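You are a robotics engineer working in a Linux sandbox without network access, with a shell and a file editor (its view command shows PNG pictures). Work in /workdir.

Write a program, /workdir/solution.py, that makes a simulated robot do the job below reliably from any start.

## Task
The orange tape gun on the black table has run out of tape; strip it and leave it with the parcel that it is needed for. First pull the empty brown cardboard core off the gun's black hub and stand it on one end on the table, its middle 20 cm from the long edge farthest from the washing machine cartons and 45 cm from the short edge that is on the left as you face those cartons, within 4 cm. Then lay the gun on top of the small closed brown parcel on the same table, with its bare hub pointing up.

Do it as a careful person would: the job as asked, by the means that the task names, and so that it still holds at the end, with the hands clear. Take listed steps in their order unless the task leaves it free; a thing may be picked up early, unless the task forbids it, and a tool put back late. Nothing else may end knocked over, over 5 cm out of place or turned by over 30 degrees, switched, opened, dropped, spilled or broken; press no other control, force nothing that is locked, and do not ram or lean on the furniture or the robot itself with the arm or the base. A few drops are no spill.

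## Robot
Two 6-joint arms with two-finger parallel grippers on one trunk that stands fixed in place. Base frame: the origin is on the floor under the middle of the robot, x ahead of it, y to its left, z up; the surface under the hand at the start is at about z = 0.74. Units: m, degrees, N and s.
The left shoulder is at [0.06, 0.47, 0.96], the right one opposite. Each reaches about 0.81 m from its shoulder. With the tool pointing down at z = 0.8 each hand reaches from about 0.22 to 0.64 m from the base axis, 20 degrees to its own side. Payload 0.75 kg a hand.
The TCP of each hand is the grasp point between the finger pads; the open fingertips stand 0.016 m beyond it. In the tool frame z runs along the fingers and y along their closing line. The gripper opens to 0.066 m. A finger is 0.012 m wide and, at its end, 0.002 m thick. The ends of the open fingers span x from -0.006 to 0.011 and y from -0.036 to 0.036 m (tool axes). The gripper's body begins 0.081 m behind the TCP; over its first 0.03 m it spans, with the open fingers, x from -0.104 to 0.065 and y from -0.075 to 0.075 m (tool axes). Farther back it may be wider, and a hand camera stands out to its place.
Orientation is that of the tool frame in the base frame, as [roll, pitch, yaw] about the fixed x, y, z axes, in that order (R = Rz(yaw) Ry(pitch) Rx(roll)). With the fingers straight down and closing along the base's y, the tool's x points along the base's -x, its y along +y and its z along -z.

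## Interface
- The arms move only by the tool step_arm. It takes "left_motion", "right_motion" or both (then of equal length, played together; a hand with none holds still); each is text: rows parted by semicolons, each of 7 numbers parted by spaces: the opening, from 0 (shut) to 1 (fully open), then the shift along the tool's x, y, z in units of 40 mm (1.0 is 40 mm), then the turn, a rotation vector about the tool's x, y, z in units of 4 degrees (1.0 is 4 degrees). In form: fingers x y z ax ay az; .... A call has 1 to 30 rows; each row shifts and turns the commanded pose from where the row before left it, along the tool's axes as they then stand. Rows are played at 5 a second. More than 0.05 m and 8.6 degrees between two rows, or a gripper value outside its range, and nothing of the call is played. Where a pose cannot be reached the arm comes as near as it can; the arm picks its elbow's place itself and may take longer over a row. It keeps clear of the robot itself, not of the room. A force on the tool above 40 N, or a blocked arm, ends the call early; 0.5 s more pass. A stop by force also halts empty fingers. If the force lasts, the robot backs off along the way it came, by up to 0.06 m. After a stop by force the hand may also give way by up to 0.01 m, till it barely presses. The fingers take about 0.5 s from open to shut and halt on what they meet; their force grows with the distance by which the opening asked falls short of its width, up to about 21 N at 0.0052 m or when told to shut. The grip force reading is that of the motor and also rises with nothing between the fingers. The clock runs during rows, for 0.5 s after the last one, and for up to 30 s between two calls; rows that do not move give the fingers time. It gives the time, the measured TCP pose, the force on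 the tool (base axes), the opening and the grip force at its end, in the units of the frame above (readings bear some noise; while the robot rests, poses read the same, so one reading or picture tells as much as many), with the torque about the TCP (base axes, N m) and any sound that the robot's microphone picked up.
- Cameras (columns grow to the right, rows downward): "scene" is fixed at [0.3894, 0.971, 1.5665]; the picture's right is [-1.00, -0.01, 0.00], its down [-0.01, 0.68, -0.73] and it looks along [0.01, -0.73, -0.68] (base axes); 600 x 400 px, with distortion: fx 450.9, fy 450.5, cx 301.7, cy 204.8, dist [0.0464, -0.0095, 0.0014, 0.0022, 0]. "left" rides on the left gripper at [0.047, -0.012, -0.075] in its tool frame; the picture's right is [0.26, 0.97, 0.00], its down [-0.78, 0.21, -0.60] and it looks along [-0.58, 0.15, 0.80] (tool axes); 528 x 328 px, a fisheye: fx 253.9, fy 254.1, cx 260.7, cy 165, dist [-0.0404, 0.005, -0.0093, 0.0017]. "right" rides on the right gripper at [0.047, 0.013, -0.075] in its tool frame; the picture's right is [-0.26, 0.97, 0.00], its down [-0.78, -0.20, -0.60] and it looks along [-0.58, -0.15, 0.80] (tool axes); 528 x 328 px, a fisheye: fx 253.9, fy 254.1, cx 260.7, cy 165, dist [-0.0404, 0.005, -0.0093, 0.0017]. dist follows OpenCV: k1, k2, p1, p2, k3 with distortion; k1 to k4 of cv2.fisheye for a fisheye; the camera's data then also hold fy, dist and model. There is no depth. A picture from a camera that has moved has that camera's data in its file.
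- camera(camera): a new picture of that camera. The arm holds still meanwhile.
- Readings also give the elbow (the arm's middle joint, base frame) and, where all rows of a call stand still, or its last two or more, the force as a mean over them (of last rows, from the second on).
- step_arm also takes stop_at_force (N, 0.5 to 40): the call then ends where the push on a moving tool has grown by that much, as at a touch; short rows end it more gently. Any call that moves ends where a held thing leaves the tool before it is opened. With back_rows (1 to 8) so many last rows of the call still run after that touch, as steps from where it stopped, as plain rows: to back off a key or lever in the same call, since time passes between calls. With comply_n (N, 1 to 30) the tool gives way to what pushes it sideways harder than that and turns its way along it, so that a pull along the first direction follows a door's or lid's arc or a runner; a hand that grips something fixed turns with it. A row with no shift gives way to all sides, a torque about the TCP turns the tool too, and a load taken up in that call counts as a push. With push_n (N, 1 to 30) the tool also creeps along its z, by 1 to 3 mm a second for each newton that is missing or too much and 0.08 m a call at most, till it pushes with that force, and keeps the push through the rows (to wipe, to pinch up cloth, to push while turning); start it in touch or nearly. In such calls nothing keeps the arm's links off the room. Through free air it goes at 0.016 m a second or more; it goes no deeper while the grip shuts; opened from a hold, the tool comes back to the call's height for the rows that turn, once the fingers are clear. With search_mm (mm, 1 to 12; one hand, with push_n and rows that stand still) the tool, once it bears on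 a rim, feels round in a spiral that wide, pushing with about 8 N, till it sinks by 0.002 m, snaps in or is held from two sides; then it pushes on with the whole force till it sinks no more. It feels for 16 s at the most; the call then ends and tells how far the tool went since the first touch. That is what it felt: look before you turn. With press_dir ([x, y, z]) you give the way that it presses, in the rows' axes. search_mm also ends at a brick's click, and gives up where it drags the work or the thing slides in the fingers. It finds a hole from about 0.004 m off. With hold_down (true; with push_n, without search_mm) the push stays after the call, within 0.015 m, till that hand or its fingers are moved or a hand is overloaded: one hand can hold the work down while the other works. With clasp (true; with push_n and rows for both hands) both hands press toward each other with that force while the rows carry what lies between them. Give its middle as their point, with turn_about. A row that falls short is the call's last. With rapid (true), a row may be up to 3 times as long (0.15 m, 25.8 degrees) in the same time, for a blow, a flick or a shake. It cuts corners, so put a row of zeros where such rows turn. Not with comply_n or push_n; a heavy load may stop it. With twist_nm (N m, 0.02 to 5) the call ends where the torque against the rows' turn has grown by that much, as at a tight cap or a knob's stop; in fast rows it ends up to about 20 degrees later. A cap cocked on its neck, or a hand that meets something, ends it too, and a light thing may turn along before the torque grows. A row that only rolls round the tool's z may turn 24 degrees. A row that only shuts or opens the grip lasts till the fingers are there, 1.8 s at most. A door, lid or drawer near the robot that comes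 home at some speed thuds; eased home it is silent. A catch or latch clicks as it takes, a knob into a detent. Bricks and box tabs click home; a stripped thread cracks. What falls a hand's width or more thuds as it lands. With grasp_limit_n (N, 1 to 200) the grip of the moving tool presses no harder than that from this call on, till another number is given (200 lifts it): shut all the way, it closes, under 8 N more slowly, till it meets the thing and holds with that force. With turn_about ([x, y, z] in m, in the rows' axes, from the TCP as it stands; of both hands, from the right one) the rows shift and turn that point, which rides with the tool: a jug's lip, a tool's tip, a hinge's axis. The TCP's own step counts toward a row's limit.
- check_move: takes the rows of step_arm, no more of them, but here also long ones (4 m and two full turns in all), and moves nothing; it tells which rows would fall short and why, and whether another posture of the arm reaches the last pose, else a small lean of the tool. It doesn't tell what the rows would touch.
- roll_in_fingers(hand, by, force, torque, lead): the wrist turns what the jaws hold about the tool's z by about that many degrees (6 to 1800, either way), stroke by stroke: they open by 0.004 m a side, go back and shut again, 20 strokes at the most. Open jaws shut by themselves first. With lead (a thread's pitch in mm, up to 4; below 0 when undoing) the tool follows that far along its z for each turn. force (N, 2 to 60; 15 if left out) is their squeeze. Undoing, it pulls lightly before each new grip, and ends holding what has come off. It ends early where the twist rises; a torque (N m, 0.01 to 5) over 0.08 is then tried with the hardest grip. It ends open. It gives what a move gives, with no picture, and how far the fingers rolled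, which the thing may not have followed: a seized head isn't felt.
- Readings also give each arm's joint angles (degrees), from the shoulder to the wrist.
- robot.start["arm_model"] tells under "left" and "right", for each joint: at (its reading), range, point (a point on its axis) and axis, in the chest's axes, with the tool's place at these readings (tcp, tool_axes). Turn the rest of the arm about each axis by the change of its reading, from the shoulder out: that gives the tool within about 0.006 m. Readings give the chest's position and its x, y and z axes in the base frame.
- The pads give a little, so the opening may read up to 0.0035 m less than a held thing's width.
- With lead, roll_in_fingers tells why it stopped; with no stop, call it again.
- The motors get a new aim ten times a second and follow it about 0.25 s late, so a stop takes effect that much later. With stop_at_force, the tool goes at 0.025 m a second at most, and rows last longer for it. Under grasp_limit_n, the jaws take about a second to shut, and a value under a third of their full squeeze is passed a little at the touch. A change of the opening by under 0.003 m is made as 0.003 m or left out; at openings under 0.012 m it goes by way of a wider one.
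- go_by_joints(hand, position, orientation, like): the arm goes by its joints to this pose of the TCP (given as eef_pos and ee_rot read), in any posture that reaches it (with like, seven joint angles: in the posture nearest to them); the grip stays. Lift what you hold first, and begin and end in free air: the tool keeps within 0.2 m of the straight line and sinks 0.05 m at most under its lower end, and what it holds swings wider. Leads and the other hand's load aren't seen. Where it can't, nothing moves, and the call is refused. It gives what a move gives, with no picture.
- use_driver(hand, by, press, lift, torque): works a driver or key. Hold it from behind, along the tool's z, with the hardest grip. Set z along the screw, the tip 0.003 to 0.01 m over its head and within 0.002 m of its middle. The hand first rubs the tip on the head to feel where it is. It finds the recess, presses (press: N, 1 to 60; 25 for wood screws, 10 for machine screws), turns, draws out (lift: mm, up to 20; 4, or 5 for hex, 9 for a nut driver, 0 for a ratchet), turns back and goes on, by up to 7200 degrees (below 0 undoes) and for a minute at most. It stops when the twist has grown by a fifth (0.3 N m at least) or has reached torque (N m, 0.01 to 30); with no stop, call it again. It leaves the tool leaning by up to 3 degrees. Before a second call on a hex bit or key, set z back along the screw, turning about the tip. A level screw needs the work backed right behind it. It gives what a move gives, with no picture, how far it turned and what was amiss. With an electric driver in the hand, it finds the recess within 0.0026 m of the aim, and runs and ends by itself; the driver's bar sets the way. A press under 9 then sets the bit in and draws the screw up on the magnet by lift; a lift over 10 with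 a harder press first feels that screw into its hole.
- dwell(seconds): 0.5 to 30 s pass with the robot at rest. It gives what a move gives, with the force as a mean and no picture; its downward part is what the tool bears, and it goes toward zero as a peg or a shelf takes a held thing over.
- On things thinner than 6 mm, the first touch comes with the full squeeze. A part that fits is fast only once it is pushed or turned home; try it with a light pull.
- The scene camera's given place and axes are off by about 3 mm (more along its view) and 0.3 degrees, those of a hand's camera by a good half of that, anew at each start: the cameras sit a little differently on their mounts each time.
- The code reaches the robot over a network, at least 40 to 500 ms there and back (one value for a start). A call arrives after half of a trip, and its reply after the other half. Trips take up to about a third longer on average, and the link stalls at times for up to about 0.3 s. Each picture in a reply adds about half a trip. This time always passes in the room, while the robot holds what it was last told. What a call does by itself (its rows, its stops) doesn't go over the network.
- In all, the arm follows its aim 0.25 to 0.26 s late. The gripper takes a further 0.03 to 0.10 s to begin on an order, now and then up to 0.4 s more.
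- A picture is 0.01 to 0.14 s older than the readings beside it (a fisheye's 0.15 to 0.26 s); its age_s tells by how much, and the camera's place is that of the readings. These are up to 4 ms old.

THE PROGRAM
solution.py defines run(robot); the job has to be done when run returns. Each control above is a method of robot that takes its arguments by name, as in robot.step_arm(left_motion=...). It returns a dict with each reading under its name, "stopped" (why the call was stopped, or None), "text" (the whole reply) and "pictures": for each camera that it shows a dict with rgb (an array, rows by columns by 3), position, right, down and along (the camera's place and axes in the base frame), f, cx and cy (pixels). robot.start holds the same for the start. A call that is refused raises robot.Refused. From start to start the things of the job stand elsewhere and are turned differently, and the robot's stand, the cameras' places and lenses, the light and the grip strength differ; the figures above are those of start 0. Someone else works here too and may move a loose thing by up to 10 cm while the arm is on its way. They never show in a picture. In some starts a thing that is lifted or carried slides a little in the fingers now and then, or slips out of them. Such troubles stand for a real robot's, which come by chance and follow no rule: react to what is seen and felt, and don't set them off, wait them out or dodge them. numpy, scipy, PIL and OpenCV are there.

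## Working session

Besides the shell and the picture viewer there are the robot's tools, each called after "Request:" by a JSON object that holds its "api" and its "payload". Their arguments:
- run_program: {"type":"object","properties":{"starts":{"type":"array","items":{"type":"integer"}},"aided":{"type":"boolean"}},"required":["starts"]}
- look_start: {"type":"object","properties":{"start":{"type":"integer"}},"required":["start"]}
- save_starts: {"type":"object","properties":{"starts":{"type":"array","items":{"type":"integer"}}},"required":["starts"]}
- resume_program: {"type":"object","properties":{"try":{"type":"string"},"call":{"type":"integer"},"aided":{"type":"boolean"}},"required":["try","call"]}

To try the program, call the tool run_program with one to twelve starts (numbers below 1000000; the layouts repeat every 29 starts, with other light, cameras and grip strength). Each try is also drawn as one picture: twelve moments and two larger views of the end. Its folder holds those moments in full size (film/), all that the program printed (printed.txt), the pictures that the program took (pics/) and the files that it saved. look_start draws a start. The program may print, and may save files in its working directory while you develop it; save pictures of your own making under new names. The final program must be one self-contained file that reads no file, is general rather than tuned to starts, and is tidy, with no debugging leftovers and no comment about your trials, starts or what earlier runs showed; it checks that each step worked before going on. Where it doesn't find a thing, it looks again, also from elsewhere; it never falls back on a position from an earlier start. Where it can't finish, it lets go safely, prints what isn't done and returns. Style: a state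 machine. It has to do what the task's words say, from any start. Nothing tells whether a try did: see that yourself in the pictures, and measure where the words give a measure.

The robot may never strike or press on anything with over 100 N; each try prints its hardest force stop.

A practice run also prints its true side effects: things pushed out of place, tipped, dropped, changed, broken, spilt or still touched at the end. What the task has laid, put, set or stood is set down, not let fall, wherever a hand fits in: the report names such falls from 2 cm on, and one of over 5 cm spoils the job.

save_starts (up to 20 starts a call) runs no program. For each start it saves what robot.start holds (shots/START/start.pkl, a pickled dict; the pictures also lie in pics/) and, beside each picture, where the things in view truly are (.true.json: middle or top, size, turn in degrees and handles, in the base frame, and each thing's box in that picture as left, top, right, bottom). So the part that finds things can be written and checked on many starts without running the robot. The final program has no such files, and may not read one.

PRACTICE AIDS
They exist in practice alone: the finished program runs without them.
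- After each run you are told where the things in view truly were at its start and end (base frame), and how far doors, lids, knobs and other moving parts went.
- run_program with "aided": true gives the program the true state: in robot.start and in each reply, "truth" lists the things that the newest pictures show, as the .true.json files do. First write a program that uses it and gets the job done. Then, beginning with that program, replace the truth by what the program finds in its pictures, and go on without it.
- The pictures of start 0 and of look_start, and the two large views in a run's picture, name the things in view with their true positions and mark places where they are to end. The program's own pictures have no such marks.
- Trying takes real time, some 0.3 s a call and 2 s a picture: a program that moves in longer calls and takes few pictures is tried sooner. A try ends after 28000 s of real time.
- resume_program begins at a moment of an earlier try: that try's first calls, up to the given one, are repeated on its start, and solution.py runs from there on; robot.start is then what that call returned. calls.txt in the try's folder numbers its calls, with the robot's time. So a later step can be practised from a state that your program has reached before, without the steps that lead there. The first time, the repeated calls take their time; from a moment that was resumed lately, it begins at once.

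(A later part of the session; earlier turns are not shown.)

```bash
cd /workdir; cat src/e_plan.py
```

```text
# ---------------------------------------------------------------- grips and where they fit

WALL_OPENING, RIM_OPENING = 0.034, 0.015
GUN_SEAT = np.array([0.065, -0.035, 0.0])  # the point of the gun that goes on the parcel's middle
GUN_TRAIL = 0.115  # a gun that is drawn by its hub follows like a trailer of this length
HOVER, CARRY_HEIGHT, LAY_HEIGHT, PULL_HEIGHT = 0.075, 0.022, 0.035, 0.107
GUN_BALLS = LOADED_GUN.posts[:, [0, 1, 2, 2]]
CORE_BALLS = np.array([[x, y, z, 0.009] for z in np.linspace(0.009, 0.063, 4) for x, y in circle(0.034, 12)])


def wall_grip(lean, sign):
    """Across the wall between hub and handle, leaning along it; in the gun's frame."""
    along = -0.021 + 0.006 * math.tan(math.radians(lean))  # over the gun's centre of mass
    return fingertips_at(np.array([0.0835 - 0.1 * along, along, 0.059]),
                         turn(WALL_NORMAL * lean) @ -UP, -sign * WALL_NORMAL)


def rim_grip(bearing, sign, lean, length):
    """With that length of the fingers across the core's wall, leaning along the rim; in the core's frame."""
    outward = turn([0, 0, bearing])[:, 0]
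    down = turn(outward * sign * lean) @ -UP
    middle = outward * CORE_RADIUS + UP * (CORE_HEIGHT + down[2] * length / 2)
    return fingertips_at(middle + down * length / 2, down, sign * outward)


def pin_grip(bearing, lean, facing):
    """Shut fingers on the gun's top plate, leaning toward a bearing; in the gun's frame."""
    axes = turn(turn([0, 0, bearing])[:, 1] * lean) @ turn([0, 0, facing]) @ np.diag([1, -1, -1])
    return fingertips_at(np.array([0.031, -0.092, 0.088]), axes[:, 2], axes[:, 1])


def least(options):
    """The option of the least risk; each option is a tuple that begins with its risk."""
    return min(options, key=lambda option: option[0])


def closeness(gap):
    """Near 0 for a wide gap, and 1 or more for one that is too narrow."""
    return math.exp(min((0.004 - gap) / 0.011, 50))


def ball_gap(some, others):
    distances = np.linalg.norm(some[:, None, :3] - others[:, :3], axis=2)
    return (distances - some[:, 3:] - others[:, 3]).min()


def box_gap(balls, box, size):
    """The gap between balls and a box that stands on the given pose."""
    beyond = np.abs((balls[:, :3] - box.p) @ box.R - UP * size[2] / 2) - np.divide(size, 2)
    outside = np.linalg.norm(np.maximum(beyond, 0), axis=1)
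    inside = np.minimum(beyond[:, :2].max(axis=1), 0) * (beyond[:, 2] < 0)
    return (outside + inside - balls[:, 3]).min()


def post_gap(balls, posts, pose):
    """The gap between balls and the posts of a thing at the given pose."""
    points = (balls[:, :3] - pose.p) @ pose.R
    aside = np.hypot(points[:, :1] - posts[:, 0], points[:, 1:2] - posts[:, 1]) - posts[:, 2]
    above = points[:, 2:] - posts[:, 3]
    distances = np.where(above > 0, np.hypot(np.maximum(aside, 0), above), aside)
    return (distances - balls[:, 3:]).min()


class Layout:
    """Where the things are, and how the hands can best go about each step among them.

    Each choice comes with a risk, from near 0 when there is room to 1 or more when it is tight.
    """

    SHIFT_GRIPS = [wall_grip(lean, 1) for lean in (0, 15, 30, 45)]
    LIFT_GRIPS = [wall_grip(-lean, -1) for lean in (0, 15, 25, 35, 45, 52)]
    # On the hub, the core leaves room for only the ends of the fingers.
    PULL_GRIPS = [rim_grip(bearing, sign, 0, 0.009) for bearing in (45, 90, 135, 180) for sign in (1, -1)]
    DRAW_GRIPS = [rim_grip(bearing, 1, lean, 0.008) for bearing in range(0, 360, 30) for lean in (0, -20, -35)]
    RIM_GRIPS = [rim_grip(0, sign, lean, 0.017) for sign in (1, -1) for lean in (0, -20, -35, -50, 35, 50)]
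    PIN_GRIPS = [pin_grip(bearing, lean, facing) for bearing in (-90, -135) for lean in (20, 35)
                 for facing in (180, 225, 270)]

    def __init__(self, left, right):
        self.left, self.right = left, right
        self.table = self.parcel = self.roll = self.gun = None
        self.seat = CORE_SEAT  # the core's height on the hub, or None once it is off
        self.core = None  # the core's pose while it is off the hub and known
        self.core_stood = self.gun_laid = False
        self.crowding = np.array([[closeness(min(
            ball_gap(hand_balls(pin, 0), hand_balls(grip.raised(CORE_SEAT + rise), RIM_OPENING))
            for rise in (0, 0.04, 0.08, 0.12))) for grip in self.PULL_GRIPS] for pin in self.PIN_GRIPS])

    @property
    def goal(self):
        return self.table * Pose([GOAL_FROM_NEAR_EDGE - TABLE_SIZE[0] / 2,
                                  TABLE_SIZE[1] / 2 - GOAL_FROM_LEFT_EDGE, 0])

    @property
    def lid(self):
        return self.parcel.raised(PARCEL_SIZE[2])

    def inset(self, point):
        """How far a point lies within the edges of the parcel's top, seen from above."""
        return (np.divide(PARCEL_SIZE[:2], 2) - np.abs(self.lid.inverse().apply(point)[:2])).min()

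    @property
    def gun_on_parcel(self):
        return self.gun.p[2] > self.lid.p[2] - 0.04

    @property
    def core_stands(self):
        return bool(self.core) and self.core.tilt < 12 and self.core.p[2] < self.table.p[2] + 0.025

    def gap(self, balls, gun=None, core=None):
        """The gap from balls to the parcel, the roll, the robot's stand, and a gun or core if given."""
        front = max(0.18, self.table.p[0] - TABLE_SIZE[0] / 2)
        gaps = [box_gap(balls, self.parcel, PARCEL_SIZE),
                box_gap(balls, Pose([0, 0, TABLE_Z]), (2 * front, 1.3, 0.095))]
        gaps += [post_gap(balls, shape.posts, pose) for shape, pose in ((ROLL, self.roll), (BARE_GUN, gun)) if pose]
        if core:
            gaps.append(ball_gap(balls, core.carry(CORE_BALLS)))
        return min(gaps)

    def over_table(self, balls):
        return (balls[:, 2] - balls[:, 3]).min() - self.table.p[2]

    def risk(self, arm, tool, opening, rise, **others):
        """Of a hand's coming along its fingers to a pose, and of its going up from there by rise."""
        hover = tool.backed(HOVER)
        strain = max(arm.strain(pose) for pose in (tool, hover, tool.raised(rise)))
        if strain > 10:
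            return strain
        balls = np.vstack([hand_balls(tool, opening), hand_balls(hover, FULL_OPENING)])
        return strain + closeness(min(self.over_table(balls), self.gap(balls, **others)))

    def plan_view(self, point):
        """The risk, the arm and the tool's pose for a look at a point from above."""
        options = []
        for arm, lean in itertools.product((self.left, self.right), (0, 15, 30)):
            x, y, _ = point - arm.shoulder
            axes = turn(UP * angle_of(y, x)) @ turn([0, 180 - lean, 0])
            tool = Pose(point, axes) * Pose([0.04, 0, -0.21])
            options.append((arm.strain(tool) + lean / 100, arm, tool))
        return least(options)

    def plan_pull(self, gun):
        """The risk, the right hand's pin on the gun and the left hand's grip on the core."""
        core = gun.raised(self.seat)
        grips = np.array([self.risk(self.left, core * grip, RIM_OPENING, PULL_HEIGHT - self.seat)
                          for grip in self.PULL_GRIPS])
        pins = np.array([self.risk(self.right, gun * pin, 0, HOVER) for pin in self.PIN_GRIPS])
        risks = pins[:, None] + grips + self.crowding
        i, j = np.unravel_index(risks.argmin(), risks.shape)
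        return risks[i, j], self.PIN_GRIPS[i], self.PULL_GRIPS[j]

    def plan_core_place(self, gun):
        """The risk and the place for the core: on its goal, or beside it if that is tight."""
        offsets = [np.zeros(2), *circle(0.01, 8), *circle(0.02, 12), *circle(0.028, 12)]
        places = (self.goal.shifted([*offset, 0]) for offset in offsets)
        return least((closeness(self.gap(place.carry(CORE_BALLS[:12]), gun=gun))
                      + (place.distance(self.goal) / 0.033) ** 2, place) for place in places)

    def plan_stand(self, arm, place, grip):
        """The risk and the tool's pose for standing the core on its place, held by grip."""
        joints = arm.joints(arm.tool)
        tools = (place * Pose.level(0, 0, 0, yaw) * grip for yaw in range(0, 360, 20))
        return least((self.risk(arm, tool, WALL_OPENING, HOVER, gun=self.gun)
                      + np.abs(arm.joints(tool) - joints).max() / 1500, tool) for tool in tools)

    def plan_take_core(self):
        """The risk, the arm, the core's pose with the end to take as its top, and the grip on that rim."""
        _, place = self.plan_core_place(self.gun)
        ends = [end for end in (self.core, self.core * OTHER_END) if end.tilt < 115]
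        cores = [end * Pose.level(0, 0, 0, spin) for end in ends for spin in range(0, 360, 15)]
        options = []
        for arm, grip in itertools.product((self.left, self.right), self.RIM_GRIPS):
            # With the hand's camera leaning over the core, only the core's rim is in view.
            grip_risk = self.plan_stand(arm, place, grip)[0] + 0.004 * (180 - grip.tilt) + 0.2 * (grip.R[2, 0] < -0.1)
            options += [(self.risk(arm, core * grip, RIM_OPENING, 0.06, gun=self.gun) + grip_risk, arm, core, grip)
                        for core in cores]
        return least(options)

    def plan_lay(self, grip):
        """The risk and the gun's pose on the parcel, for the left hand with the given grip."""
        away = unit((self.lid.p - self.left.shoulder) * [1, 1, 0])
        options = []
        for short, swing in itertools.product(np.arange(0, 0.1, 0.015), (-30, -15, 0, 15, 30)):
            middle = self.lid.p - short * away
            gun = Pose.level(*middle, angle_of(away[1], away[0]) + 84 + swing) * Pose(-GUN_SEAT)
            strain = max(self.left.strain((gun * grip).raised(rise)) for rise in (0, LAY_HEIGHT))
            options.append((strain + math.exp((0.03 - self.inset(middle)) / 0.018) + 2 * short, gun))
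        return least(options)

    def lay_risks(self):
        return [self.plan_lay(grip)[0] for grip in self.LIFT_GRIPS]

    def plan_lift(self, gun, core, lay_risks):
        """The risk and the left hand's grip for lifting the gun onto the parcel."""
        rise = max(self.lid.p[2] + LAY_HEIGHT - gun.p[2], HOVER)
        return least((self.risk(self.left, gun * grip, WALL_OPENING, rise, core=core) + lay_risk, grip)
                     for grip, lay_risk in zip(self.LIFT_GRIPS, lay_risks))

    def plan_shift(self, spot):
        """The risk, the right hand's grip and the gun's way for moving the gun to a spot."""
        corner = Pose([spot.p[0], self.gun.p[1], spot.p[2]], spot.R)
        ways = []
        for way in ([spot], [corner, spot]):
            poses = [a.toward(b, share) for a, b in zip([self.gun] + way, way) for share in (0.2, 0.4, 0.6, 0.8)]
            gap = min(self.gap(pose.carry(GUN_BALLS), core=self.core) for pose in poses)
            ways.append((closeness(gap) + 0.02 * len(way), way))
        way_risk, way = least(ways)
        risk, grip = least((sum(self.shift_risk(pose, grip) for pose in [self.gun] + way), grip)
                           for grip in self.SHIFT_GRIPS)
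        return risk + way_risk, grip, way

    def shift_risk(self, gun, grip):
        """Of the right hand's sliding the gun; a stretched arm would be stopped by its own friction."""
        stretch = math.exp((50 - self.right.joints(gun * grip)[2]) / 8)
        return stretch + self.risk(self.right, gun * grip, WALL_OPENING, HOVER, core=self.core)

    def shift_grip_risk(self, gun):
        return min(self.shift_risk(gun, grip) for grip in self.SHIFT_GRIPS)

    def plan_draw_grip(self):
        """The risk and the right hand's grip on the core for drawing the gun."""
        core = self.gun.raised(self.seat)
        return least((self.risk(self.right, core * grip, RIM_OPENING, HOVER) + 0.005 * (180 - grip.tilt), grip)
                     for grip in self.DRAW_GRIPS)

    def plan_draw(self, grip):
        """The risk and the shift for drawing the gun by its core till the right hand reaches its wall."""
        options = []
        for length, bearing in itertools.product(np.arange(0.05, 0.22, 0.02), range(120, 241, 10)):
            step, gun, gap = turn([0, 0, bearing])[:, 0] * length / 5, self.gun, np.inf
            for _ in range(5):
                swing = np.cross(step, gun.R @ unit(GUN_SEAT))[2] / GUN_TRAIL
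                gun = Pose(gun.p + step, turn(UP * math.degrees(swing)) @ gun.R)
                gap = min(gap, self.gap(gun.carry(GUN_BALLS)))
            hand = self.risk(self.right, Pose(gun.p, self.gun.R).raised(self.seat) * grip, RIM_OPENING, HOVER)
            options.append((closeness(gap - 0.01) + hand + self.shift_grip_risk(gun) + 0.5 * length, 5 * step))
        return least(options)

    def spot_risk(self, spot, lay_risks, limit=np.inf):
        """The risk of the steps that are left, with the gun on a spot; reckoned only up to limit."""
        risk, core = (0, self.core) if self.core_stood else self.plan_core_place(spot)
        if self.seat is not None and risk < limit:
            risk += self.plan_pull(spot)[0]
        return risk + (self.plan_lift(spot, core, lay_risks)[0] if risk < limit else 0)

    def plan_spot(self):
        """The risk, the grip and the way for moving the gun to the best spot for what is left."""
        lay_risks = self.lay_risks()
        best = (np.inf, None, None)
        for x, y, yaw in itertools.product(np.arange(0.25, 0.48, 0.02), np.arange(-0.14, 0.17, 0.02),
                                           range(-60, 61, 15)):
            spot = Pose.level(x, y, self.table.p[2], yaw)
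            risk = closeness(self.gap(spot.carry(GUN_BALLS), core=self.core or self.goal) - 0.005)
            risk += 0.2 * spot.distance(self.gun) + spot.angle(self.gun) / 2000
            if risk < min(best[0], 2):
                risk += self.spot_risk(spot, lay_risks, min(best[0], 3) - risk)
            if risk < min(best[0], 3):
                shift_risk, grip, way = self.plan_shift(spot)
                best = least([best, (risk + shift_risk, grip, way)])
        return best
```

```bash
cd /workdir; cat src/f_job.py | head -c 29000
```

```text
# ---------------------------------------------------------------- the job

PIN_FORCE = 15
STROKE = 0.022
MOST_RISK, MOST_SETBACKS, MOST_STEPS = 5, 12, 80
HOLD_WIDTHS = {"gun": (0.008, 0.017), "core": (0.0015, 0.007)}


class Load(namedtuple("Load", "name arm pose state")):
    """A thing in a hand, with its pose in the tool's axes and the state that carries it."""

    @property
    def held(self):
        low, high = HOLD_WIDTHS[self.name]
        return low < self.arm.width < high

    @property
    def balls(self):
        return self.pose.carry(GUN_BALLS if self.name == "gun" else CORE_BALLS)

    def check(self):
        if not self.held:
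            raise Setback(f"the {self.name} is not held")


def feasible(plan, step):
    """What a plan holds beside its risk, if that is not too high."""
    if plan[0] > MOST_RISK:
        raise Setback(f"there is no room to {step}")
    return plan[1:] if len(plan) > 2 else plan[1]


class Job:
    """The state machine. A state is a method that does one step, checks it and names the next."""

    def __init__(self, robot):
        self.robot = robot
        readings = dict(robot.start)
        self.left, self.right = Arm(robot, "left", readings), Arm(robot, "right", readings)
        self.layout = Layout(self.left, self.right)
        self.scene_shift = np.zeros(3)  # from the scene camera's frame to that of the hands
        self.missing = []
        self.hint = None  # where a fallen core seems to be
        self.load = self.grip = self.way = None

    # ------------------------------------------------------------ looking over the table

    def scene_picture(self):
        picture = Picture(self.robot.camera(camera="scene")["pictures"]["scene"])
        picture.camera = picture.camera.shifted(self.scene_shift)
        picture.mask_balls(np.vstack([self.left.balls(), self.right.balls()]))
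        return picture

    def gun_shapes(self):
        shape = gun_shape(self.layout.seat)
        return shape, shape.resting(TIPPED)

    def on_table(self, picture, shapes):
        return best_of(picture.locate(shape, self.layout.table.p, np.divide(TABLE_SIZE, 2)) for shape in shapes)

    def find_table(self, picture):
        if not self.layout.table:
            sighting = picture.locate(TABLE, [0.6, 0, TABLE_Z], [0.25, 0.35])
            self.layout.table = picture.grounded(sighting, TABLE_Z) if sighting.good else None
        return self.layout.table

    def find_roll(self, picture):
        roll = self.on_table(picture, [ROLL])
        if roll.good:
            self.layout.roll = picture.grounded(roll, self.layout.table.p[2])

    def find_parcel(self, picture):
        layout = self.layout
        self.find_roll(picture)
        parcel = layout.parcel and picture.relocate(PARCEL, layout.parcel, 0.15)
        if not (parcel and parcel.good):
            parcel = self.on_table(picture, [PARCEL])
        if parcel.good:
            layout.parcel = picture.grounded(parcel, layout.table.p[2])
        return parcel.good

    def find_gun(self, picture):
        layout, shapes = self.layout, self.gun_shapes()
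        above = best_of(picture.locate(shape, layout.lid.p, 0.14) for shape in shapes)
        picture.mask_hull(layout.parcel.apply(PARCEL_CORNERS[4:]))
        gun = best_of([above, self.on_table(picture, shapes)])
        if gun.good:
            layout.gun = picture.grounded(gun, (layout.lid if gun is above else layout.table).p[2])
            layout.gun_laid &= gun is above and layout.inset(layout.gun.apply(GUN_MIDDLE)) > 0.02
        return gun.good

    def find_core(self, picture):
        """Finds a core that has been pulled at. Of one that has fallen, the scene camera gives a hint."""
        layout = self.layout
        if layout.seat is not None:
            return True
        if not layout.roll:
            self.find_roll(picture)
        self.mask_roll(picture)
        if layout.core_stands and not picture.fisheye:
            sighting = picture.relocate(CORE, layout.core, 0.12)
            if sighting.good:
                self.update_core(sighting.pose)
                return True
        picture.mask_hull(layout.parcel.apply(PARCEL_CORNERS))
        middles = layout.table.apply(FALL_SPOTS)
        self.hint = picture.tan_spots(middles, 1)[0][0]
        sighting = picture.fisheye and picture.locate_tube(middles)
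        if not (sighting and sighting.good):
            return False
        core = end_up(sighting.pose)
        x, y, z = core.p - layout.gun.p
        if core.tilt < 15 and math.hypot(x, y) < 0.04 and 0 < z + 0.02 < PULL_HEIGHT:
            layout.seat, layout.core = max(z, CORE_SEAT), None
        elif core.tilt < 12 and core.p[2] < layout.table.p[2] + 0.025:
            self.update_core(picture.grounded(sighting._replace(pose=core), layout.table.p[2]))
        else:
            self.update_core(core)
        return True

    def mask_roll(self, picture):
        if self.layout.roll:
            picture.mask_thing(ROLL, self.layout.roll)

    def update_core(self, core):
        layout = self.layout
        known, layout.core = layout.core, core
        layout.core_stood = (layout.core_stood and layout.core_stands
                             and core.distance(layout.goal) < 0.036 and core.distance(known) < 0.02)

    def find_missing(self, picture):
        """Strikes off the missing things that a picture shows; each helps to find the next."""
        while self.missing and getattr(self, "find_" + self.missing[0])(picture):
            self.missing.pop(0)
        return not self.missing

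    def things_moved(self):
        """Follows the parcel, the roll and a standing core till they rest; tells if any has moved."""
        layout, moved = self.layout, False
        for _ in range(5):
            picture, resting_now = self.scene_picture(), True
            carried = self.load and self.load.name == "gun"
            picture.mask_thing(BARE_GUN, self.load.arm.tool * self.load.pose if carried else layout.gun)
            for shape in (PARCEL, ROLL, CORE):
                pose = getattr(layout, shape.name)
                if not pose or (shape is CORE and not layout.core_stands):
                    continue
                if shape is CORE:
                    self.mask_roll(picture)
                sighting = picture.relocate(shape, pose, 0.12)
                if sighting.good and sighting.seen > 0.4 and sighting.pose.distance(pose) > 0.012:
                    resting_now = False
                    if shape is CORE:
                        self.update_core(sighting.pose)
                    setattr(layout, shape.name, sighting.pose)
            if resting_now:
                break
            moved = True
        return moved

    # ------------------------------------------------------------ looking from close by

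    @staticmethod
    def sight(arm, find):
        """What find makes out in a hand's picture, from a second place if need be."""
        sighting = find(arm.picture())
        if not sighting.good:
            arm.move(arm.tool * Pose([0.025, 0, -0.02]))
            sighting = find(arm.picture())
        if not sighting.good:
            raise Setback(f"the {sighting.shape.name} is not where it was")
        return sighting

    def sight_gun(self, arm):
        """Finds the gun from a hand, and from how it rests, how that hand truly leans."""
        layout, shapes = self.layout, self.gun_shapes()
        floor = layout.lid if layout.gun_on_parcel else layout.table
        middle = np.r_[layout.gun.apply(GUN_MIDDLE)[:2], floor.p[2]]

        def find(picture):
            for reach, swing in ((0.035, 15), (0.12, 40)):
                yaws = layout.gun.yaw + np.arange(-swing, swing + 1, 5)
                sighting = best_of(picture.locate(shape, middle, reach, yaws) for shape in shapes)
                if sighting.good:
                    return sighting
            return picture.track(shapes[0], layout.gun, 4.0)

        gun = self.sight(arm, find).pose
        level = min((gun * shape.rest.inverse() for shape in shapes), key=lambda pose: pose.tilt)
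        arm.lean = level.righting @ arm.lean
        layout.gun = gun.turned(level.righting, arm.tool.p)

    def sight_core(self, arm, pose):
        """Finds a core in any pose near the given one, whose top end and spin it keeps."""
        def find(picture):
            sighting = picture.track(TUBE, pose, 10.0)
            return sighting if sighting.good else picture.locate_tube(pose.apply(CORE_MIDDLE) + NEARBY_SPOTS)

        core = end_up(self.sight(arm, find).pose, pose.R[:, 2])
        return Pose(core.p, least_turn(pose.R[:, 2], core.R[:, 2]) @ pose.R)

    def core_slid(self):
        """Looks at the core in the hand, and tells whether it has turned in the fingers."""
        load = self.load
        picture, tool = load.arm.picture(), load.arm.tool
        turned = (load.pose.turned(turn([0, angle, 0]), FINGERTIP) for angle in range(-45, 46, 15))
        sighting = best_of(picture.refine(TUBE, tool * pose, 10.0) for pose in turned)
        pose = tool.inverse() * sighting.pose
        swing = least_turn(load.pose.R[:, 2], pose.R[:, 2])
        if not sighting.good or np.linalg.norm(turn_vector(swing)) < 12:
            return False
        self.load = load._replace(pose=Pose(pose.p, swing @ load.pose.R))
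        return True

    def tie_frames(self, shift):
        """Takes up the shift of a thing from the scene camera's frame to a hand's, unless it has moved."""
        if np.linalg.norm(self.scene_shift + shift) > 0.032:
            return False
        self.scene_shift += shift
        for name in ("table", "parcel", "roll", "core"):
            pose = getattr(self.layout, name)
            setattr(self.layout, name, pose and pose.shifted(shift))
        return True

    # ------------------------------------------------------------ moving

    def travel(self, arm, target):
        """Takes a hand past the things to a pose; a load is kept low where there is room."""
        layout, tool, load = self.layout, arm.tool, self.load
        other = (self.right if arm is self.left else self.left).balls()
        carries = load is not None and load.arm is arm
        gun = None if carries and load.name == "gun" else layout.gun
        core = layout.core if layout.seat is None else gun and gun.raised(layout.seat)

        def at(share, height):
            pose = tool.toward(target, share)
            return pose.raised(height - pose.p[2])

        top = max(tool.p[2], target.p[2])
        routes = [[]] + [[at(0, top + rise), at(1, top + rise)] for rise in (0, 0.02, 0.04, 0.07, 0.11)]
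        routes += [[at(share, tool.p[2]), at(share, target.p[2])] for share in (0.3, 0.45, 0.6, 0.75) * carries]
        paths = [arm.arc(*corners, target) for corners in routes]
        paths += [arm.line(*corners, target, pace=0.012) for corners in routes * carries]
        options = []
        for path, corners in zip(paths, routes * 2):
            tools = [arm.links(joints)[2] for joints in path]
            gaps = []
            for joints, pose in zip(path, tools):
                balls = np.vstack([arm.balls(joints)] + ([pose.carry(load.balls)] if carries else []))
                gaps.append(min(ball_gap(balls, other), layout.gap(balls, gun, core),
                                3 * (layout.over_table(balls) - 0.005)))
            risk = np.mean([closeness(gap - 0.005) for gap in gaps]) + closeness(min(gaps))
            height = np.mean([pose.p[2] for pose in tools]) - top
            options.append((risk + max(map(joint_strain, path)) + 3 * height + 0.02 * len(corners), path))
        _, path = least(options)
        # A loaded arm sags, so it goes in short stages that each start from where it has got to.
        for stage in np.array_split(path, math.ceil(len(path) / 6) if carries else 1):
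            arm.follow(arm.stairs(stage))

    def park(self):
        for arm in (self.right, self.left):
            if arm.tool.distance(arm.parked) > 0.03 and not (self.load and self.load.arm is arm):
                arm.opening = FULL_OPENING
                if self.layout.parcel:
                    self.travel(arm, arm.parked)
                else:
                    arm.follow(arm.arc(arm.parked))

    def hover(self, arm, grip):
        """Brings a hand over a grip on the gun, and finds the gun from there."""
        arm.opening = FULL_OPENING
        self.travel(arm, self.layout.gun * grip.backed(HOVER))
        self.sight_gun(arm)

    def approach(self, arm, grip):
        """Hovers over the gun; tells whether it and the things around it are still as planned."""
        planned = self.layout.gun
        self.hover(arm, grip)
        gun = self.layout.gun
        in_place = gun.angle(planned) < 10 and self.tie_frames(gun.apply(GUN_MIDDLE) - planned.apply(GUN_MIDDLE))
        return not self.things_moved() and in_place

    def descend(self, arm, shape, pose, grip, opening):
        """Comes along the fingers to a grip on a thing, by sight; gives the thing's pose."""
        arm.opening = opening
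        arm.settle(pose * grip.backed(0.035), within=0.004)
        sighting = self.sight(arm, lambda picture: picture.track(shape, pose, 4.0 if shape is TUBE else 1.0))
        pose = sighting.pose if shape is TUBE else sighting.righted
        tool = pose * grip
        arm.settle(tool.backed(0.022))
        arm.lower(tool, up=-tool.R[:, 2])
        if arm.tool.distance(tool) > 0.010:
            raise Setback(f"the hand has not got down to the {shape.name}")
        return pose

    def take(self, arm, name, pose, state):
        """Shuts a hand on the thing at a pose, to be carried by a state."""
        self.load = Load(name, arm, arm.tool.inverse() * pose, state)
        arm.set_opening(0)
        self.load.check()

    def take_gun(self, arm, state):
        """Grips the gun by its wall."""
        layout = self.layout
        shape = self.gun_shapes()[int(layout.gun.tilt > 8)]
        layout.gun = self.descend(arm, shape, layout.gun, self.grip, WALL_OPENING)
        self.take(arm, "gun", layout.gun, state)

    def let_go(self, arm, opening):
        """Opens a hand and takes it up, clear of what it held."""
        if self.load and self.load.arm is arm:
            self.load = None
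        arm.set_opening(opening)
        tool = arm.tool
        backs = (tool.raised(0.06).shifted(-back * tool.R[:, 2] * [1, 1, 0]) for back in (0, 0.03, 0.06))
        _, clear = least((arm.strain(pose) + 0.05 * i, pose) for i, pose in enumerate(backs))
        arm.move(clear, pace=0.01)

    # ------------------------------------------------------------ states

    def survey(self):
        """Clears the scene camera's view and finds everything in it."""
        self.park()
        self.missing = ["table", "parcel", "gun", "core"]
        return "choose" if self.find_missing(self.scene_picture()) else "search"

    def search(self):
        """Looks for what is missing with the hands' cameras."""
        if self.missing == ["core"]:
            _, arm, view = self.layout.plan_view(self.hint)
            self.travel(arm, view)
            if self.find_missing(arm.picture()):
                return "choose"
            self.park()
        for arm in (self.left, self.right):
            for lookout in arm.lookouts:
                arm.follow(arm.arc(lookout))
                if self.find_missing(arm.picture()):
                    return "choose"
            self.park()
        raise Setback(f"the {self.missing[0]} is not found")

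    def choose(self):
        """Picks the next step, or a better spot for the gun first."""
        layout = self.layout
        self.park()
        on_hub = layout.seat is not None
        if not layout.gun_on_parcel:
            risk = layout.spot_risk(layout.gun, layout.lay_risks())
            if risk > 0.6 and (on_hub or layout.core_stands):
                if on_hub and layout.shift_grip_risk(layout.gun) > 0.5:
                    return "draw_gun"
                spot_risk, self.grip, self.way = layout.plan_spot()
                if spot_risk < min(risk - 0.3, MOST_RISK):
                    return "pick_gun"
        if not layout.core_stood:
            return "pin_gun" if on_hub else "pick_core"
        return "finish" if layout.gun_laid else "lift_gun"

    def draw_gun(self):
        """Draws a far gun over the table by its core, into the right hand's reach."""
        layout, arm = self.layout, self.right
        grip = feasible(layout.plan_draw_grip(), "reach the gun")
        if not self.approach(arm, grip.raised(layout.seat)):
            return "choose"
        _, shift = layout.plan_draw(grip)
        core = self.descend(arm, CORE, layout.gun.raised(layout.seat), grip, RIM_OPENING)
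        self.take(arm, "core", core, None)
        start = arm.tool
        for share in (1 / 3, 2 / 3, 1):
            arm.follow(arm.line(start.shifted(share * shift), pace=0.008))
            self.load.check()
        layout.gun = layout.gun.shifted(shift)
        self.let_go(arm, RIM_OPENING)
        return "survey"

    def pick_gun(self):
        """Takes the gun with the right hand, to move it to a better spot."""
        if not self.approach(self.right, self.grip):
            return "choose"
        self.take_gun(self.right, "shift_gun")
        return "shift_gun"

    def shift_gun(self):
        """Slides the gun over the table to its spot."""
        layout, arm = self.layout, self.right
        while self.way:
            spot = Pose([*self.way[0].p[:2], layout.gun.p[2]], self.way[0].R)
            arm.follow(arm.line(spot * self.load.pose.inverse(), pace=0.006))
            self.load.check()
            layout.gun, self.way = spot, self.way[1:]
        self.let_go(arm, WALL_OPENING)
        return "survey"

    def pin_gun(self):
        """Brings the left hand over the core, and holds the gun down with the right."""
        layout, arm = self.layout, self.right
        pin, self.grip = feasible(layout.plan_pull(layout.gun), "pull the core")
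        if not self.approach(self.left, self.grip.raised(layout.seat)):
            return "choose"
        planned = layout.gun
        self.hover(arm, pin)
        if layout.gun.distance(planned) > 0.04:
            return "choose"
        layout.gun = self.descend(arm, gun_shape(layout.seat), layout.gun, pin, 0)
        arm.press_down(PIN_FORCE)
        if arm.tool.distance(layout.gun * pin) > 0.018:
            raise Setback("the hand does not bear on the gun")
        return "pinch_core"

    def pinch_core(self):
        """Grips the core's rim with the left hand."""
        layout, arm = self.layout, self.left
        self.sight_gun(arm)
        shape, core = CORE, layout.gun.raised(layout.seat)
        if layout.seat > CORE_SEAT:
            shape, core = TUBE, self.sight_core(arm, core)
        core = self.descend(arm, shape, core, self.grip, RIM_OPENING)
        layout.seat = max(core.p[2] - layout.gun.p[2], CORE_SEAT)
        self.take(arm, "core", core, None)
        return "pull_core"

    def pull_core(self):
        """Pulls the core straight up, in steps that each make up for the arm's drift."""
        layout, arm = self.layout, self.left
        start, pin, length = arm.tool, self.right.tool, PULL_HEIGHT - layout.seat
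        layout.seat = None
        for _ in range(14):
            risen = arm.tool.p[2] - start.p[2]
            if risen > length - 0.004:
                break
            arm.move(start.raised(min(risen + 0.014, length)), pace=0.006)
            self.load.check()
            if self.right.tool.distance(pin) > 0.012:
                raise Setback("the gun is not held down")
        else:
            raise Setback("the core does not come off")
        self.load = self.load._replace(state="stand_core")
        self.let_go(self.right, 0)
        return "stand_core"

    def pick_core(self):
        """Takes up a core that has slipped, or has been moved off its place."""
        layout = self.layout
        arm, planned, grip = feasible(layout.plan_take_core(), "take the core")
        arm.opening = FULL_OPENING
        self.travel(arm, planned * grip.backed(HOVER))
        core = self.sight_core(arm, planned)
        if self.things_moved() or core.distance(planned) > 0.035 or core.angle(planned) > 20:
            layout.core = end_up(core)
            return "choose"
        core = self.descend(arm, TUBE, core, grip, RIM_OPENING)
        self.take(arm, "core", core, "stand_core")
        layout.core = None
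        # Between straight up and its own axis, a core comes clear of a hub that it hangs on.
        arm.move(arm.tool.shifted(0.035 * unit(UP + core.R[2, 2] * core.R[:, 2])), pace=0.008)
        self.load.check()
        return "stand_core"

    def stand_core(self):
        """Carries the core to its place and stands it there."""
        layout, arm = self.layout, self.load.arm
        self.park()
        for _ in range(3):
            place = feasible(layout.plan_core_place(layout.gun), "stand the core")
            tool = feasible(layout.plan_stand(arm, place, self.load.pose.inverse()), "stand the core")
            self.travel(arm, tool.raised(CARRY_HEIGHT))
            if not (self.things_moved() or self.core_slid()):
                break
        arm.settle(tool.raised(0.012), within=0.004)
        self.load.check()
        arm.put_down(tool)
        self.load.check()
        layout.core, layout.core_stood = Pose(place.p), True
        self.let_go(arm, 0.024)
        return "survey"

    def lift_gun(self):
        """Takes the bare gun with the left hand."""
        layout, arm = self.layout, self.left
        self.grip = feasible(layout.plan_lift(layout.gun, layout.core, layout.lay_risks()), "lift the gun")
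        if not self.approach(arm, self.grip):
            return "choose"
        self.take_gun(arm, "lay_gun")
        arm.move(arm.tool.raised(CARRY_HEIGHT), pace=0.008)
        self.load.check()
        return "lay_gun"

    def lay_gun(self):
        """Carries the gun over the parcel and lays it down."""
        layout, arm, grip = self.layout, self.left, self.load.pose.inverse()
        for _ in range(3):
            _, gun = layout.plan_lay(grip)
            tool = gun.shifted(0.5 * STROKE * gun.R @ WALL_NORMAL) * grip
            self.travel(arm, tool.raised(LAY_HEIGHT))
            if not self.things_moved():
                break
        self.load.check()
        arm.put_down(tool)
        layout.gun, self.load = gun, None
        return "flatten_gun"

    def flatten_gun(self):
        """Lets go of the gun with a stroke toward its hub, so that it does not tip onto its handle."""
        arm = self.left
        arm.set_opening(0.022)
        angle = math.degrees(STROKE / math.hypot(*(arm.tool.p - arm.shoulder)[:2]))
        arm.follow(arm.line(arm.tool.turned(turn(-angle * UP), arm.shoulder), pace=0.004))
        self.let_go(arm, WALL_OPENING)
        return "check_gun"

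    def check_gun(self):
        """Makes sure from close by that the gun lies flat on the parcel."""
        self.left.set_opening(FULL_OPENING)
        self.sight_gun(self.left)
        self.layout.gun_laid = self.layout.gun_on_parcel and self.layout.gun.tilt < 8
        return "survey"

    def recover(self):
        """Goes on with a thing that is still held; else takes the hands away and looks again."""
        if self.load and self.load.held and self.load.state:
            return self.load.state
        self.clear_hands()
        return "survey"

    def clear_hands(self):
        for arm in (self.left, self.right):
            if arm.opening < FULL_OPENING:
                self.let_go(arm, max(arm.opening, 0.022))

    def finish(self):
        """Ends once the things are seen to rest."""
        return "survey" if self.things_moved() else None

    def give_up(self):
        """Sets down what is held, takes the hands away and tells what is not done."""
        steps = [self.load.arm.sink] if self.load and self.load.held else []
        for step in steps + [self.clear_hands, self.park]:
            with contextlib.suppress(Setback, self.robot.Refused):
                step()
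        if not self.layout.core_stood:
            print("Not done: the core does not stand on its place.")
        if not self.layout.gun_laid:
            print("Not done: the gun does not lie flat on the parcel.")


def run(robot):
    job, state, setbacks = Job(robot), "survey", 0
    for _ in range(MOST_STEPS):
        try:
            state = getattr(job, state)()
        except (Setback, robot.Refused) as trouble:
            print(f"Setback in {state}: {trouble}")
            state, setbacks = "recover", setbacks + 1
        if state is None:
            print("Done: the core stands on its place and the gun lies on the parcel.")
            return
        if setbacks > MOST_SETBACKS:
            break
    job.give_up()
```

```bash
cd /workdir; ls dev runs | head -150; cat dev/tail.py dev/build.sh dev/res.py dev/ed.py dev/v.py
```

```text
dev:
Q.pkl
Q2.pkl
Q3.pkl
ba.py
build.sh
col.py
common.py
e1.py
e2.py
e3.py
e4.py
e5.py
e6.py
ed.py
fcal.py
fing.py
fr.py
fr2.py
fr3.py
layouts.py
lib.py
m0.png
m1.png
m2.png
mont.py
orth.py
orth2.py
ov.py
ref.py
ref2.py
res.py
src_019
summ.py
t_core.py
t_elbow.py
t_hand.py
t_log.py
t_plan.py
t_reg.py
t_scene.py
t_tab.py
t_table.py
t_tube.py
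tail.py
tilt.py
v.py
vis0.py
x0.py
xlib.py
z.png
zc.py
zoom.py
zoomg.py

runs:
003_start1
004_start1
005_start1
005_start4
005_start8
006_start1
008_start3
009_start3
010_start3
011_start2
012_start3
012_start40
012_start42
012_start47
012_start52
012_start53
013_start10
013_start11
013_start12
013_start13
013_start14
013_start15
013_start16
013_start17
013_start5
013_start6
013_start7
013_start9
014_start13
014_start6
015_start6
016_start13
016_start18
016_start5
016_start6
017_start18
018_start18
019_start10
019_start11
019_start12
019_start14
019_start18
019_start19
019_start5
019_start6
020_start10
020_start13
020_start14
020_start19
020_start5
020_start6


# ---- dev logging
import pickle as _pk, time as _tm
np.set_printoptions(precision=1,suppress=True,linewidth=170)
_LOG=[];_OUT=[];_J=[None];_N=[0]
def _p(*a): _OUT.append(' '.join(str(x) for x in a))
class _Proxy:
    def __init__(s,r): s._r=r;s.start=r.start;s.Refused=r.Refused;s.rd=dict(r.start)
    def __getattr__(s,k): return getattr(s._r,k)
    def step_arm(s,**k):
        _N[0]+=1
        r=s._r.step_arm(**k);s.rd.update(r)
        if r['stopped']: _p('   STOP',r['time'],r['stopped'][:150])
        if 'sound' in r and r['sound']: _p('   SOUND',r['time'],r['sound'])
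        return r
    def camera(s,camera):
        _N[0]+=1
        c=s._r.camera(camera=camera);j=_J[0]
        e=dict(c);e['state']={k:v for k,v in s.rd.items() if k not in('pictures','text','arm_model','truth')};e['cam']=camera
        e['lean']={a.side:a.lean.copy() for a in(j.left,j.right)};e['shift']=j.scene_shift.copy()
        e['layout']={n:(getattr(j.layout,n).p,getattr(j.layout,n).R) for n in('table','parcel','roll','gun','core') if getattr(j.layout,n)}
        e['held']=j.load and (j.load.pose.p,j.load.pose.R);e['st']=_ST[0];e['seat']=j.layout.seat
        e['mount']={a.side:MOUNT_ERRORS[a.mount_votes.argmax()] for a in(j.left,j.right)}
        _LOG.append(e)
        T={t['name']:t for t in c.get('truth',[])}
        _p('  pic',len(_LOG)-1,camera,'t%.0f'%s.rd['time'],*[(n.split()[-1],T[n]['centre'],T[n].get('yaw'),T[n].get('tilt')) for n in('empty tape core','orange tape gun','parcel') if n in T])
        return c
_ST=[''];_SEQ=[]
def _wrap_state(n):
    f=getattr(Job,n)
    def g(self):
        _J[0]=self;_ST[0]=n;t=_tm.process_time();_p('==',n,'t%.0f'%self.left.readings['time'],'call',_N[0],'shift',self.scene_shift*1000);_SEQ.append(n)
        try: return f(self)
        except (Setback,self.robot.Refused) as e: _p('   SETBACK',e);_SEQ[-1]+='!';raise
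        finally: _p('   cpu %.1f'%(_tm.process_time()-t)) if _tm.process_time()-t>4 else None
    setattr(Job,n,g)
_src=[n for n in Job.__dict__]
for _n in _src[_src.index('survey'):]:
    if callable(Job.__dict__[_n]) and not _n.startswith('_') and Job.__dict__[_n].__code__.co_argcount==1: _wrap_state(_n)
def _wrap_pic(n):
    f=getattr(Picture,n)
    def g(self,*a,**k):
        _E[0]+=1
        try: s=f(self,*a,**k)
        finally: _E[0]-=1
        if _E[0]==0: _p('     ',n,s.shape.name+('*' if s.shape.rest.tilt>1 else ''),s.pose.p*1000,'yaw %.0f tilt %.1f m%.2f s%.2f c%.2f'%(s.pose.yaw,s.level.tilt,s.match,s.seen,s.colour),'ok' if s.good else 'BAD')
        return s
    setattr(Picture,n,g)
_E=[0]
for _n in('locate','track','relocate','locate_tube'): _wrap_pic(_n)
def _wrap_arm(n):
    f=getattr(Arm,n)
    def g(self,*a,**k):
        f(self,*a,**k)
        if n in('lower','settle'): _p('    ',n,self.side,(self.tool.p-a[0].p)*1000,'F',np.array(self.readings[self.side+'_contact_force']),'q',self.joints(self.tool).round())
        else: _p('    ',n,self.side,a,'w',self.width,self.tool.p*1000,'F',np.array(self.readings[self.side+'_contact_force']))
    setattr(Arm,n,g)
for _n in('lower','sink','set_opening','press_down'): _wrap_arm(_n)
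_cs=Job.core_slid
def _core_slid(self):
    old=self.load.pose;f=best_of
    def b(x):
        r=f(x);p=self.load.arm.tool.inverse()*r.pose;_p('      inhand m%.2f s%.2f'%(r.match,r.seen),(p.p-old.p)*1000,turn_vector(least_turn(old.R[:,2],p.R[:,2])));return r
    globals()['best_of']=b
    try: return _cs(self)
    finally: globals()['best_of']=f
Job.core_slid=_core_slid
_ch=Load.check
def _check(self):
    arm=self.arm;_p('     hold',arm.side,arm.width,arm.tool.p*1000,'F',np.array(arm.readings[arm.side+'_contact_force']));_ch(self)
Load.check=_check
def _wrap_plan(n):
    f=getattr(Layout,n)
    def g(self,*a,**k):
        _D[0]+=1
        try: r=f(self,*a,**k)
        finally: _D[0]-=1
        if _D[0]==0: _p('    ',n,'%.2f'%(r[0] if isinstance(r,tuple) else r),*([r[2][-1].p*1000,round(r[2][-1].yaw)] if n=='plan_spot' and r[2] else []))
        return r
    setattr(Layout,n,g)
_D=[0]
for _n in [n for n in Layout.__dict__ if n.startswith('plan_')]+['spot_risk']: _wrap_plan(_n)
_lr=Layout.lay_risks
def _lrs(self):
    _D[0]+=1
    try: return _lr(self)
    finally: _D[0]-=1
Layout.lay_risks=_lrs
_run=run
def run(robot):
    _LOG.append({k:v for k,v in robot.start.items()})
    try: _run(_Proxy(robot))
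    finally:
        _p('SEQ',' '.join(_SEQ))
        _pk.dump(_LOG,open('log.pkl','wb'));open('trace.txt','w').write('\n'.join(_OUT)+'\n')
#!/bin/sh
cd /workdir
if [ "$1" = final ]; then cat src/[a-z]_*.py > solution.py; else cat src/[a-z]_*.py dev/tail.py > solution.py; fi
python3 -c "import solution" && echo built
"""res.py run-prefix: one line per try"""
import sys,glob,pickle,re,numpy as np
for run in sorted(glob.glob('/workdir/runs/'+sys.argv[1]+'_*'),key=lambda r:int(r.split('start')[-1])):
    try: t=open(run+'/trace.txt').read()
    except OSError: continue
    seq=re.search(r'^SEQ (.*)',t,re.M).group(1).replace('survey choose ','|').replace('pin_gun pinch_core pull_core','PULL').replace('pick_gun shift_gun ','SHIFT ').replace('lift_gun lay_gun flatten_gun check_gun','LAY').replace('recover ','').replace('clear_hands ','')
    log=pickle.load(open(run+'/log.pkl','rb'))
    tl=[(x['tilt']) for c in log[1:] if c['st']=='lay_gun' for x in c.get('truth',[]) if x['name']=='orange tape gun']
    sh=max(np.linalg.norm(c['shift']) for c in log[1:])
    print(run.split('/')[-1],seq,'| carry tilt',tl,'max shift %.0f'%(1000*sh))
def sub(p,old,new):
    p='/workdir/src/'+[f for f in __import__('os').listdir('/workdir/src') if f.startswith(p)][0]
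    s=open(p).read();assert s.count(old)==1,(p,old,s.count(old));open(p,'w').write(s.replace(old,new))
"""v.py run:idx,idx run:idx ... -> dev/z.png"""
import sys,pickle,numpy as np,cv2,glob
ims=[]
for a in sys.argv[1:]:
    r,sel=a.split(':');run=glob.glob('runs/%s'%r.replace('/','_start'))[0]
    log=pickle.load(open(run+'/log.pkl','rb'))
    for i in map(int,sel.split(',')):
        for k,p in log[i]['pictures'].items():
            im=cv2.resize(p['rgb'][:,:,::-1],(528,328),interpolation=cv2.INTER_AREA);im=(255*(im/255.)**0.75).astype(np.uint8)
            cv2.putText(im,'%s:%d'%(r,i),(5,20),0,0.6,(0,255,255),2);ims.append(im)
while len(ims)%3: ims.append(ims[0]*0)
cv2.imwrite('dev/z.png',np.vstack([np.hstack(ims[i:i+3]) for i in range(0,len(ims),3)]))
```

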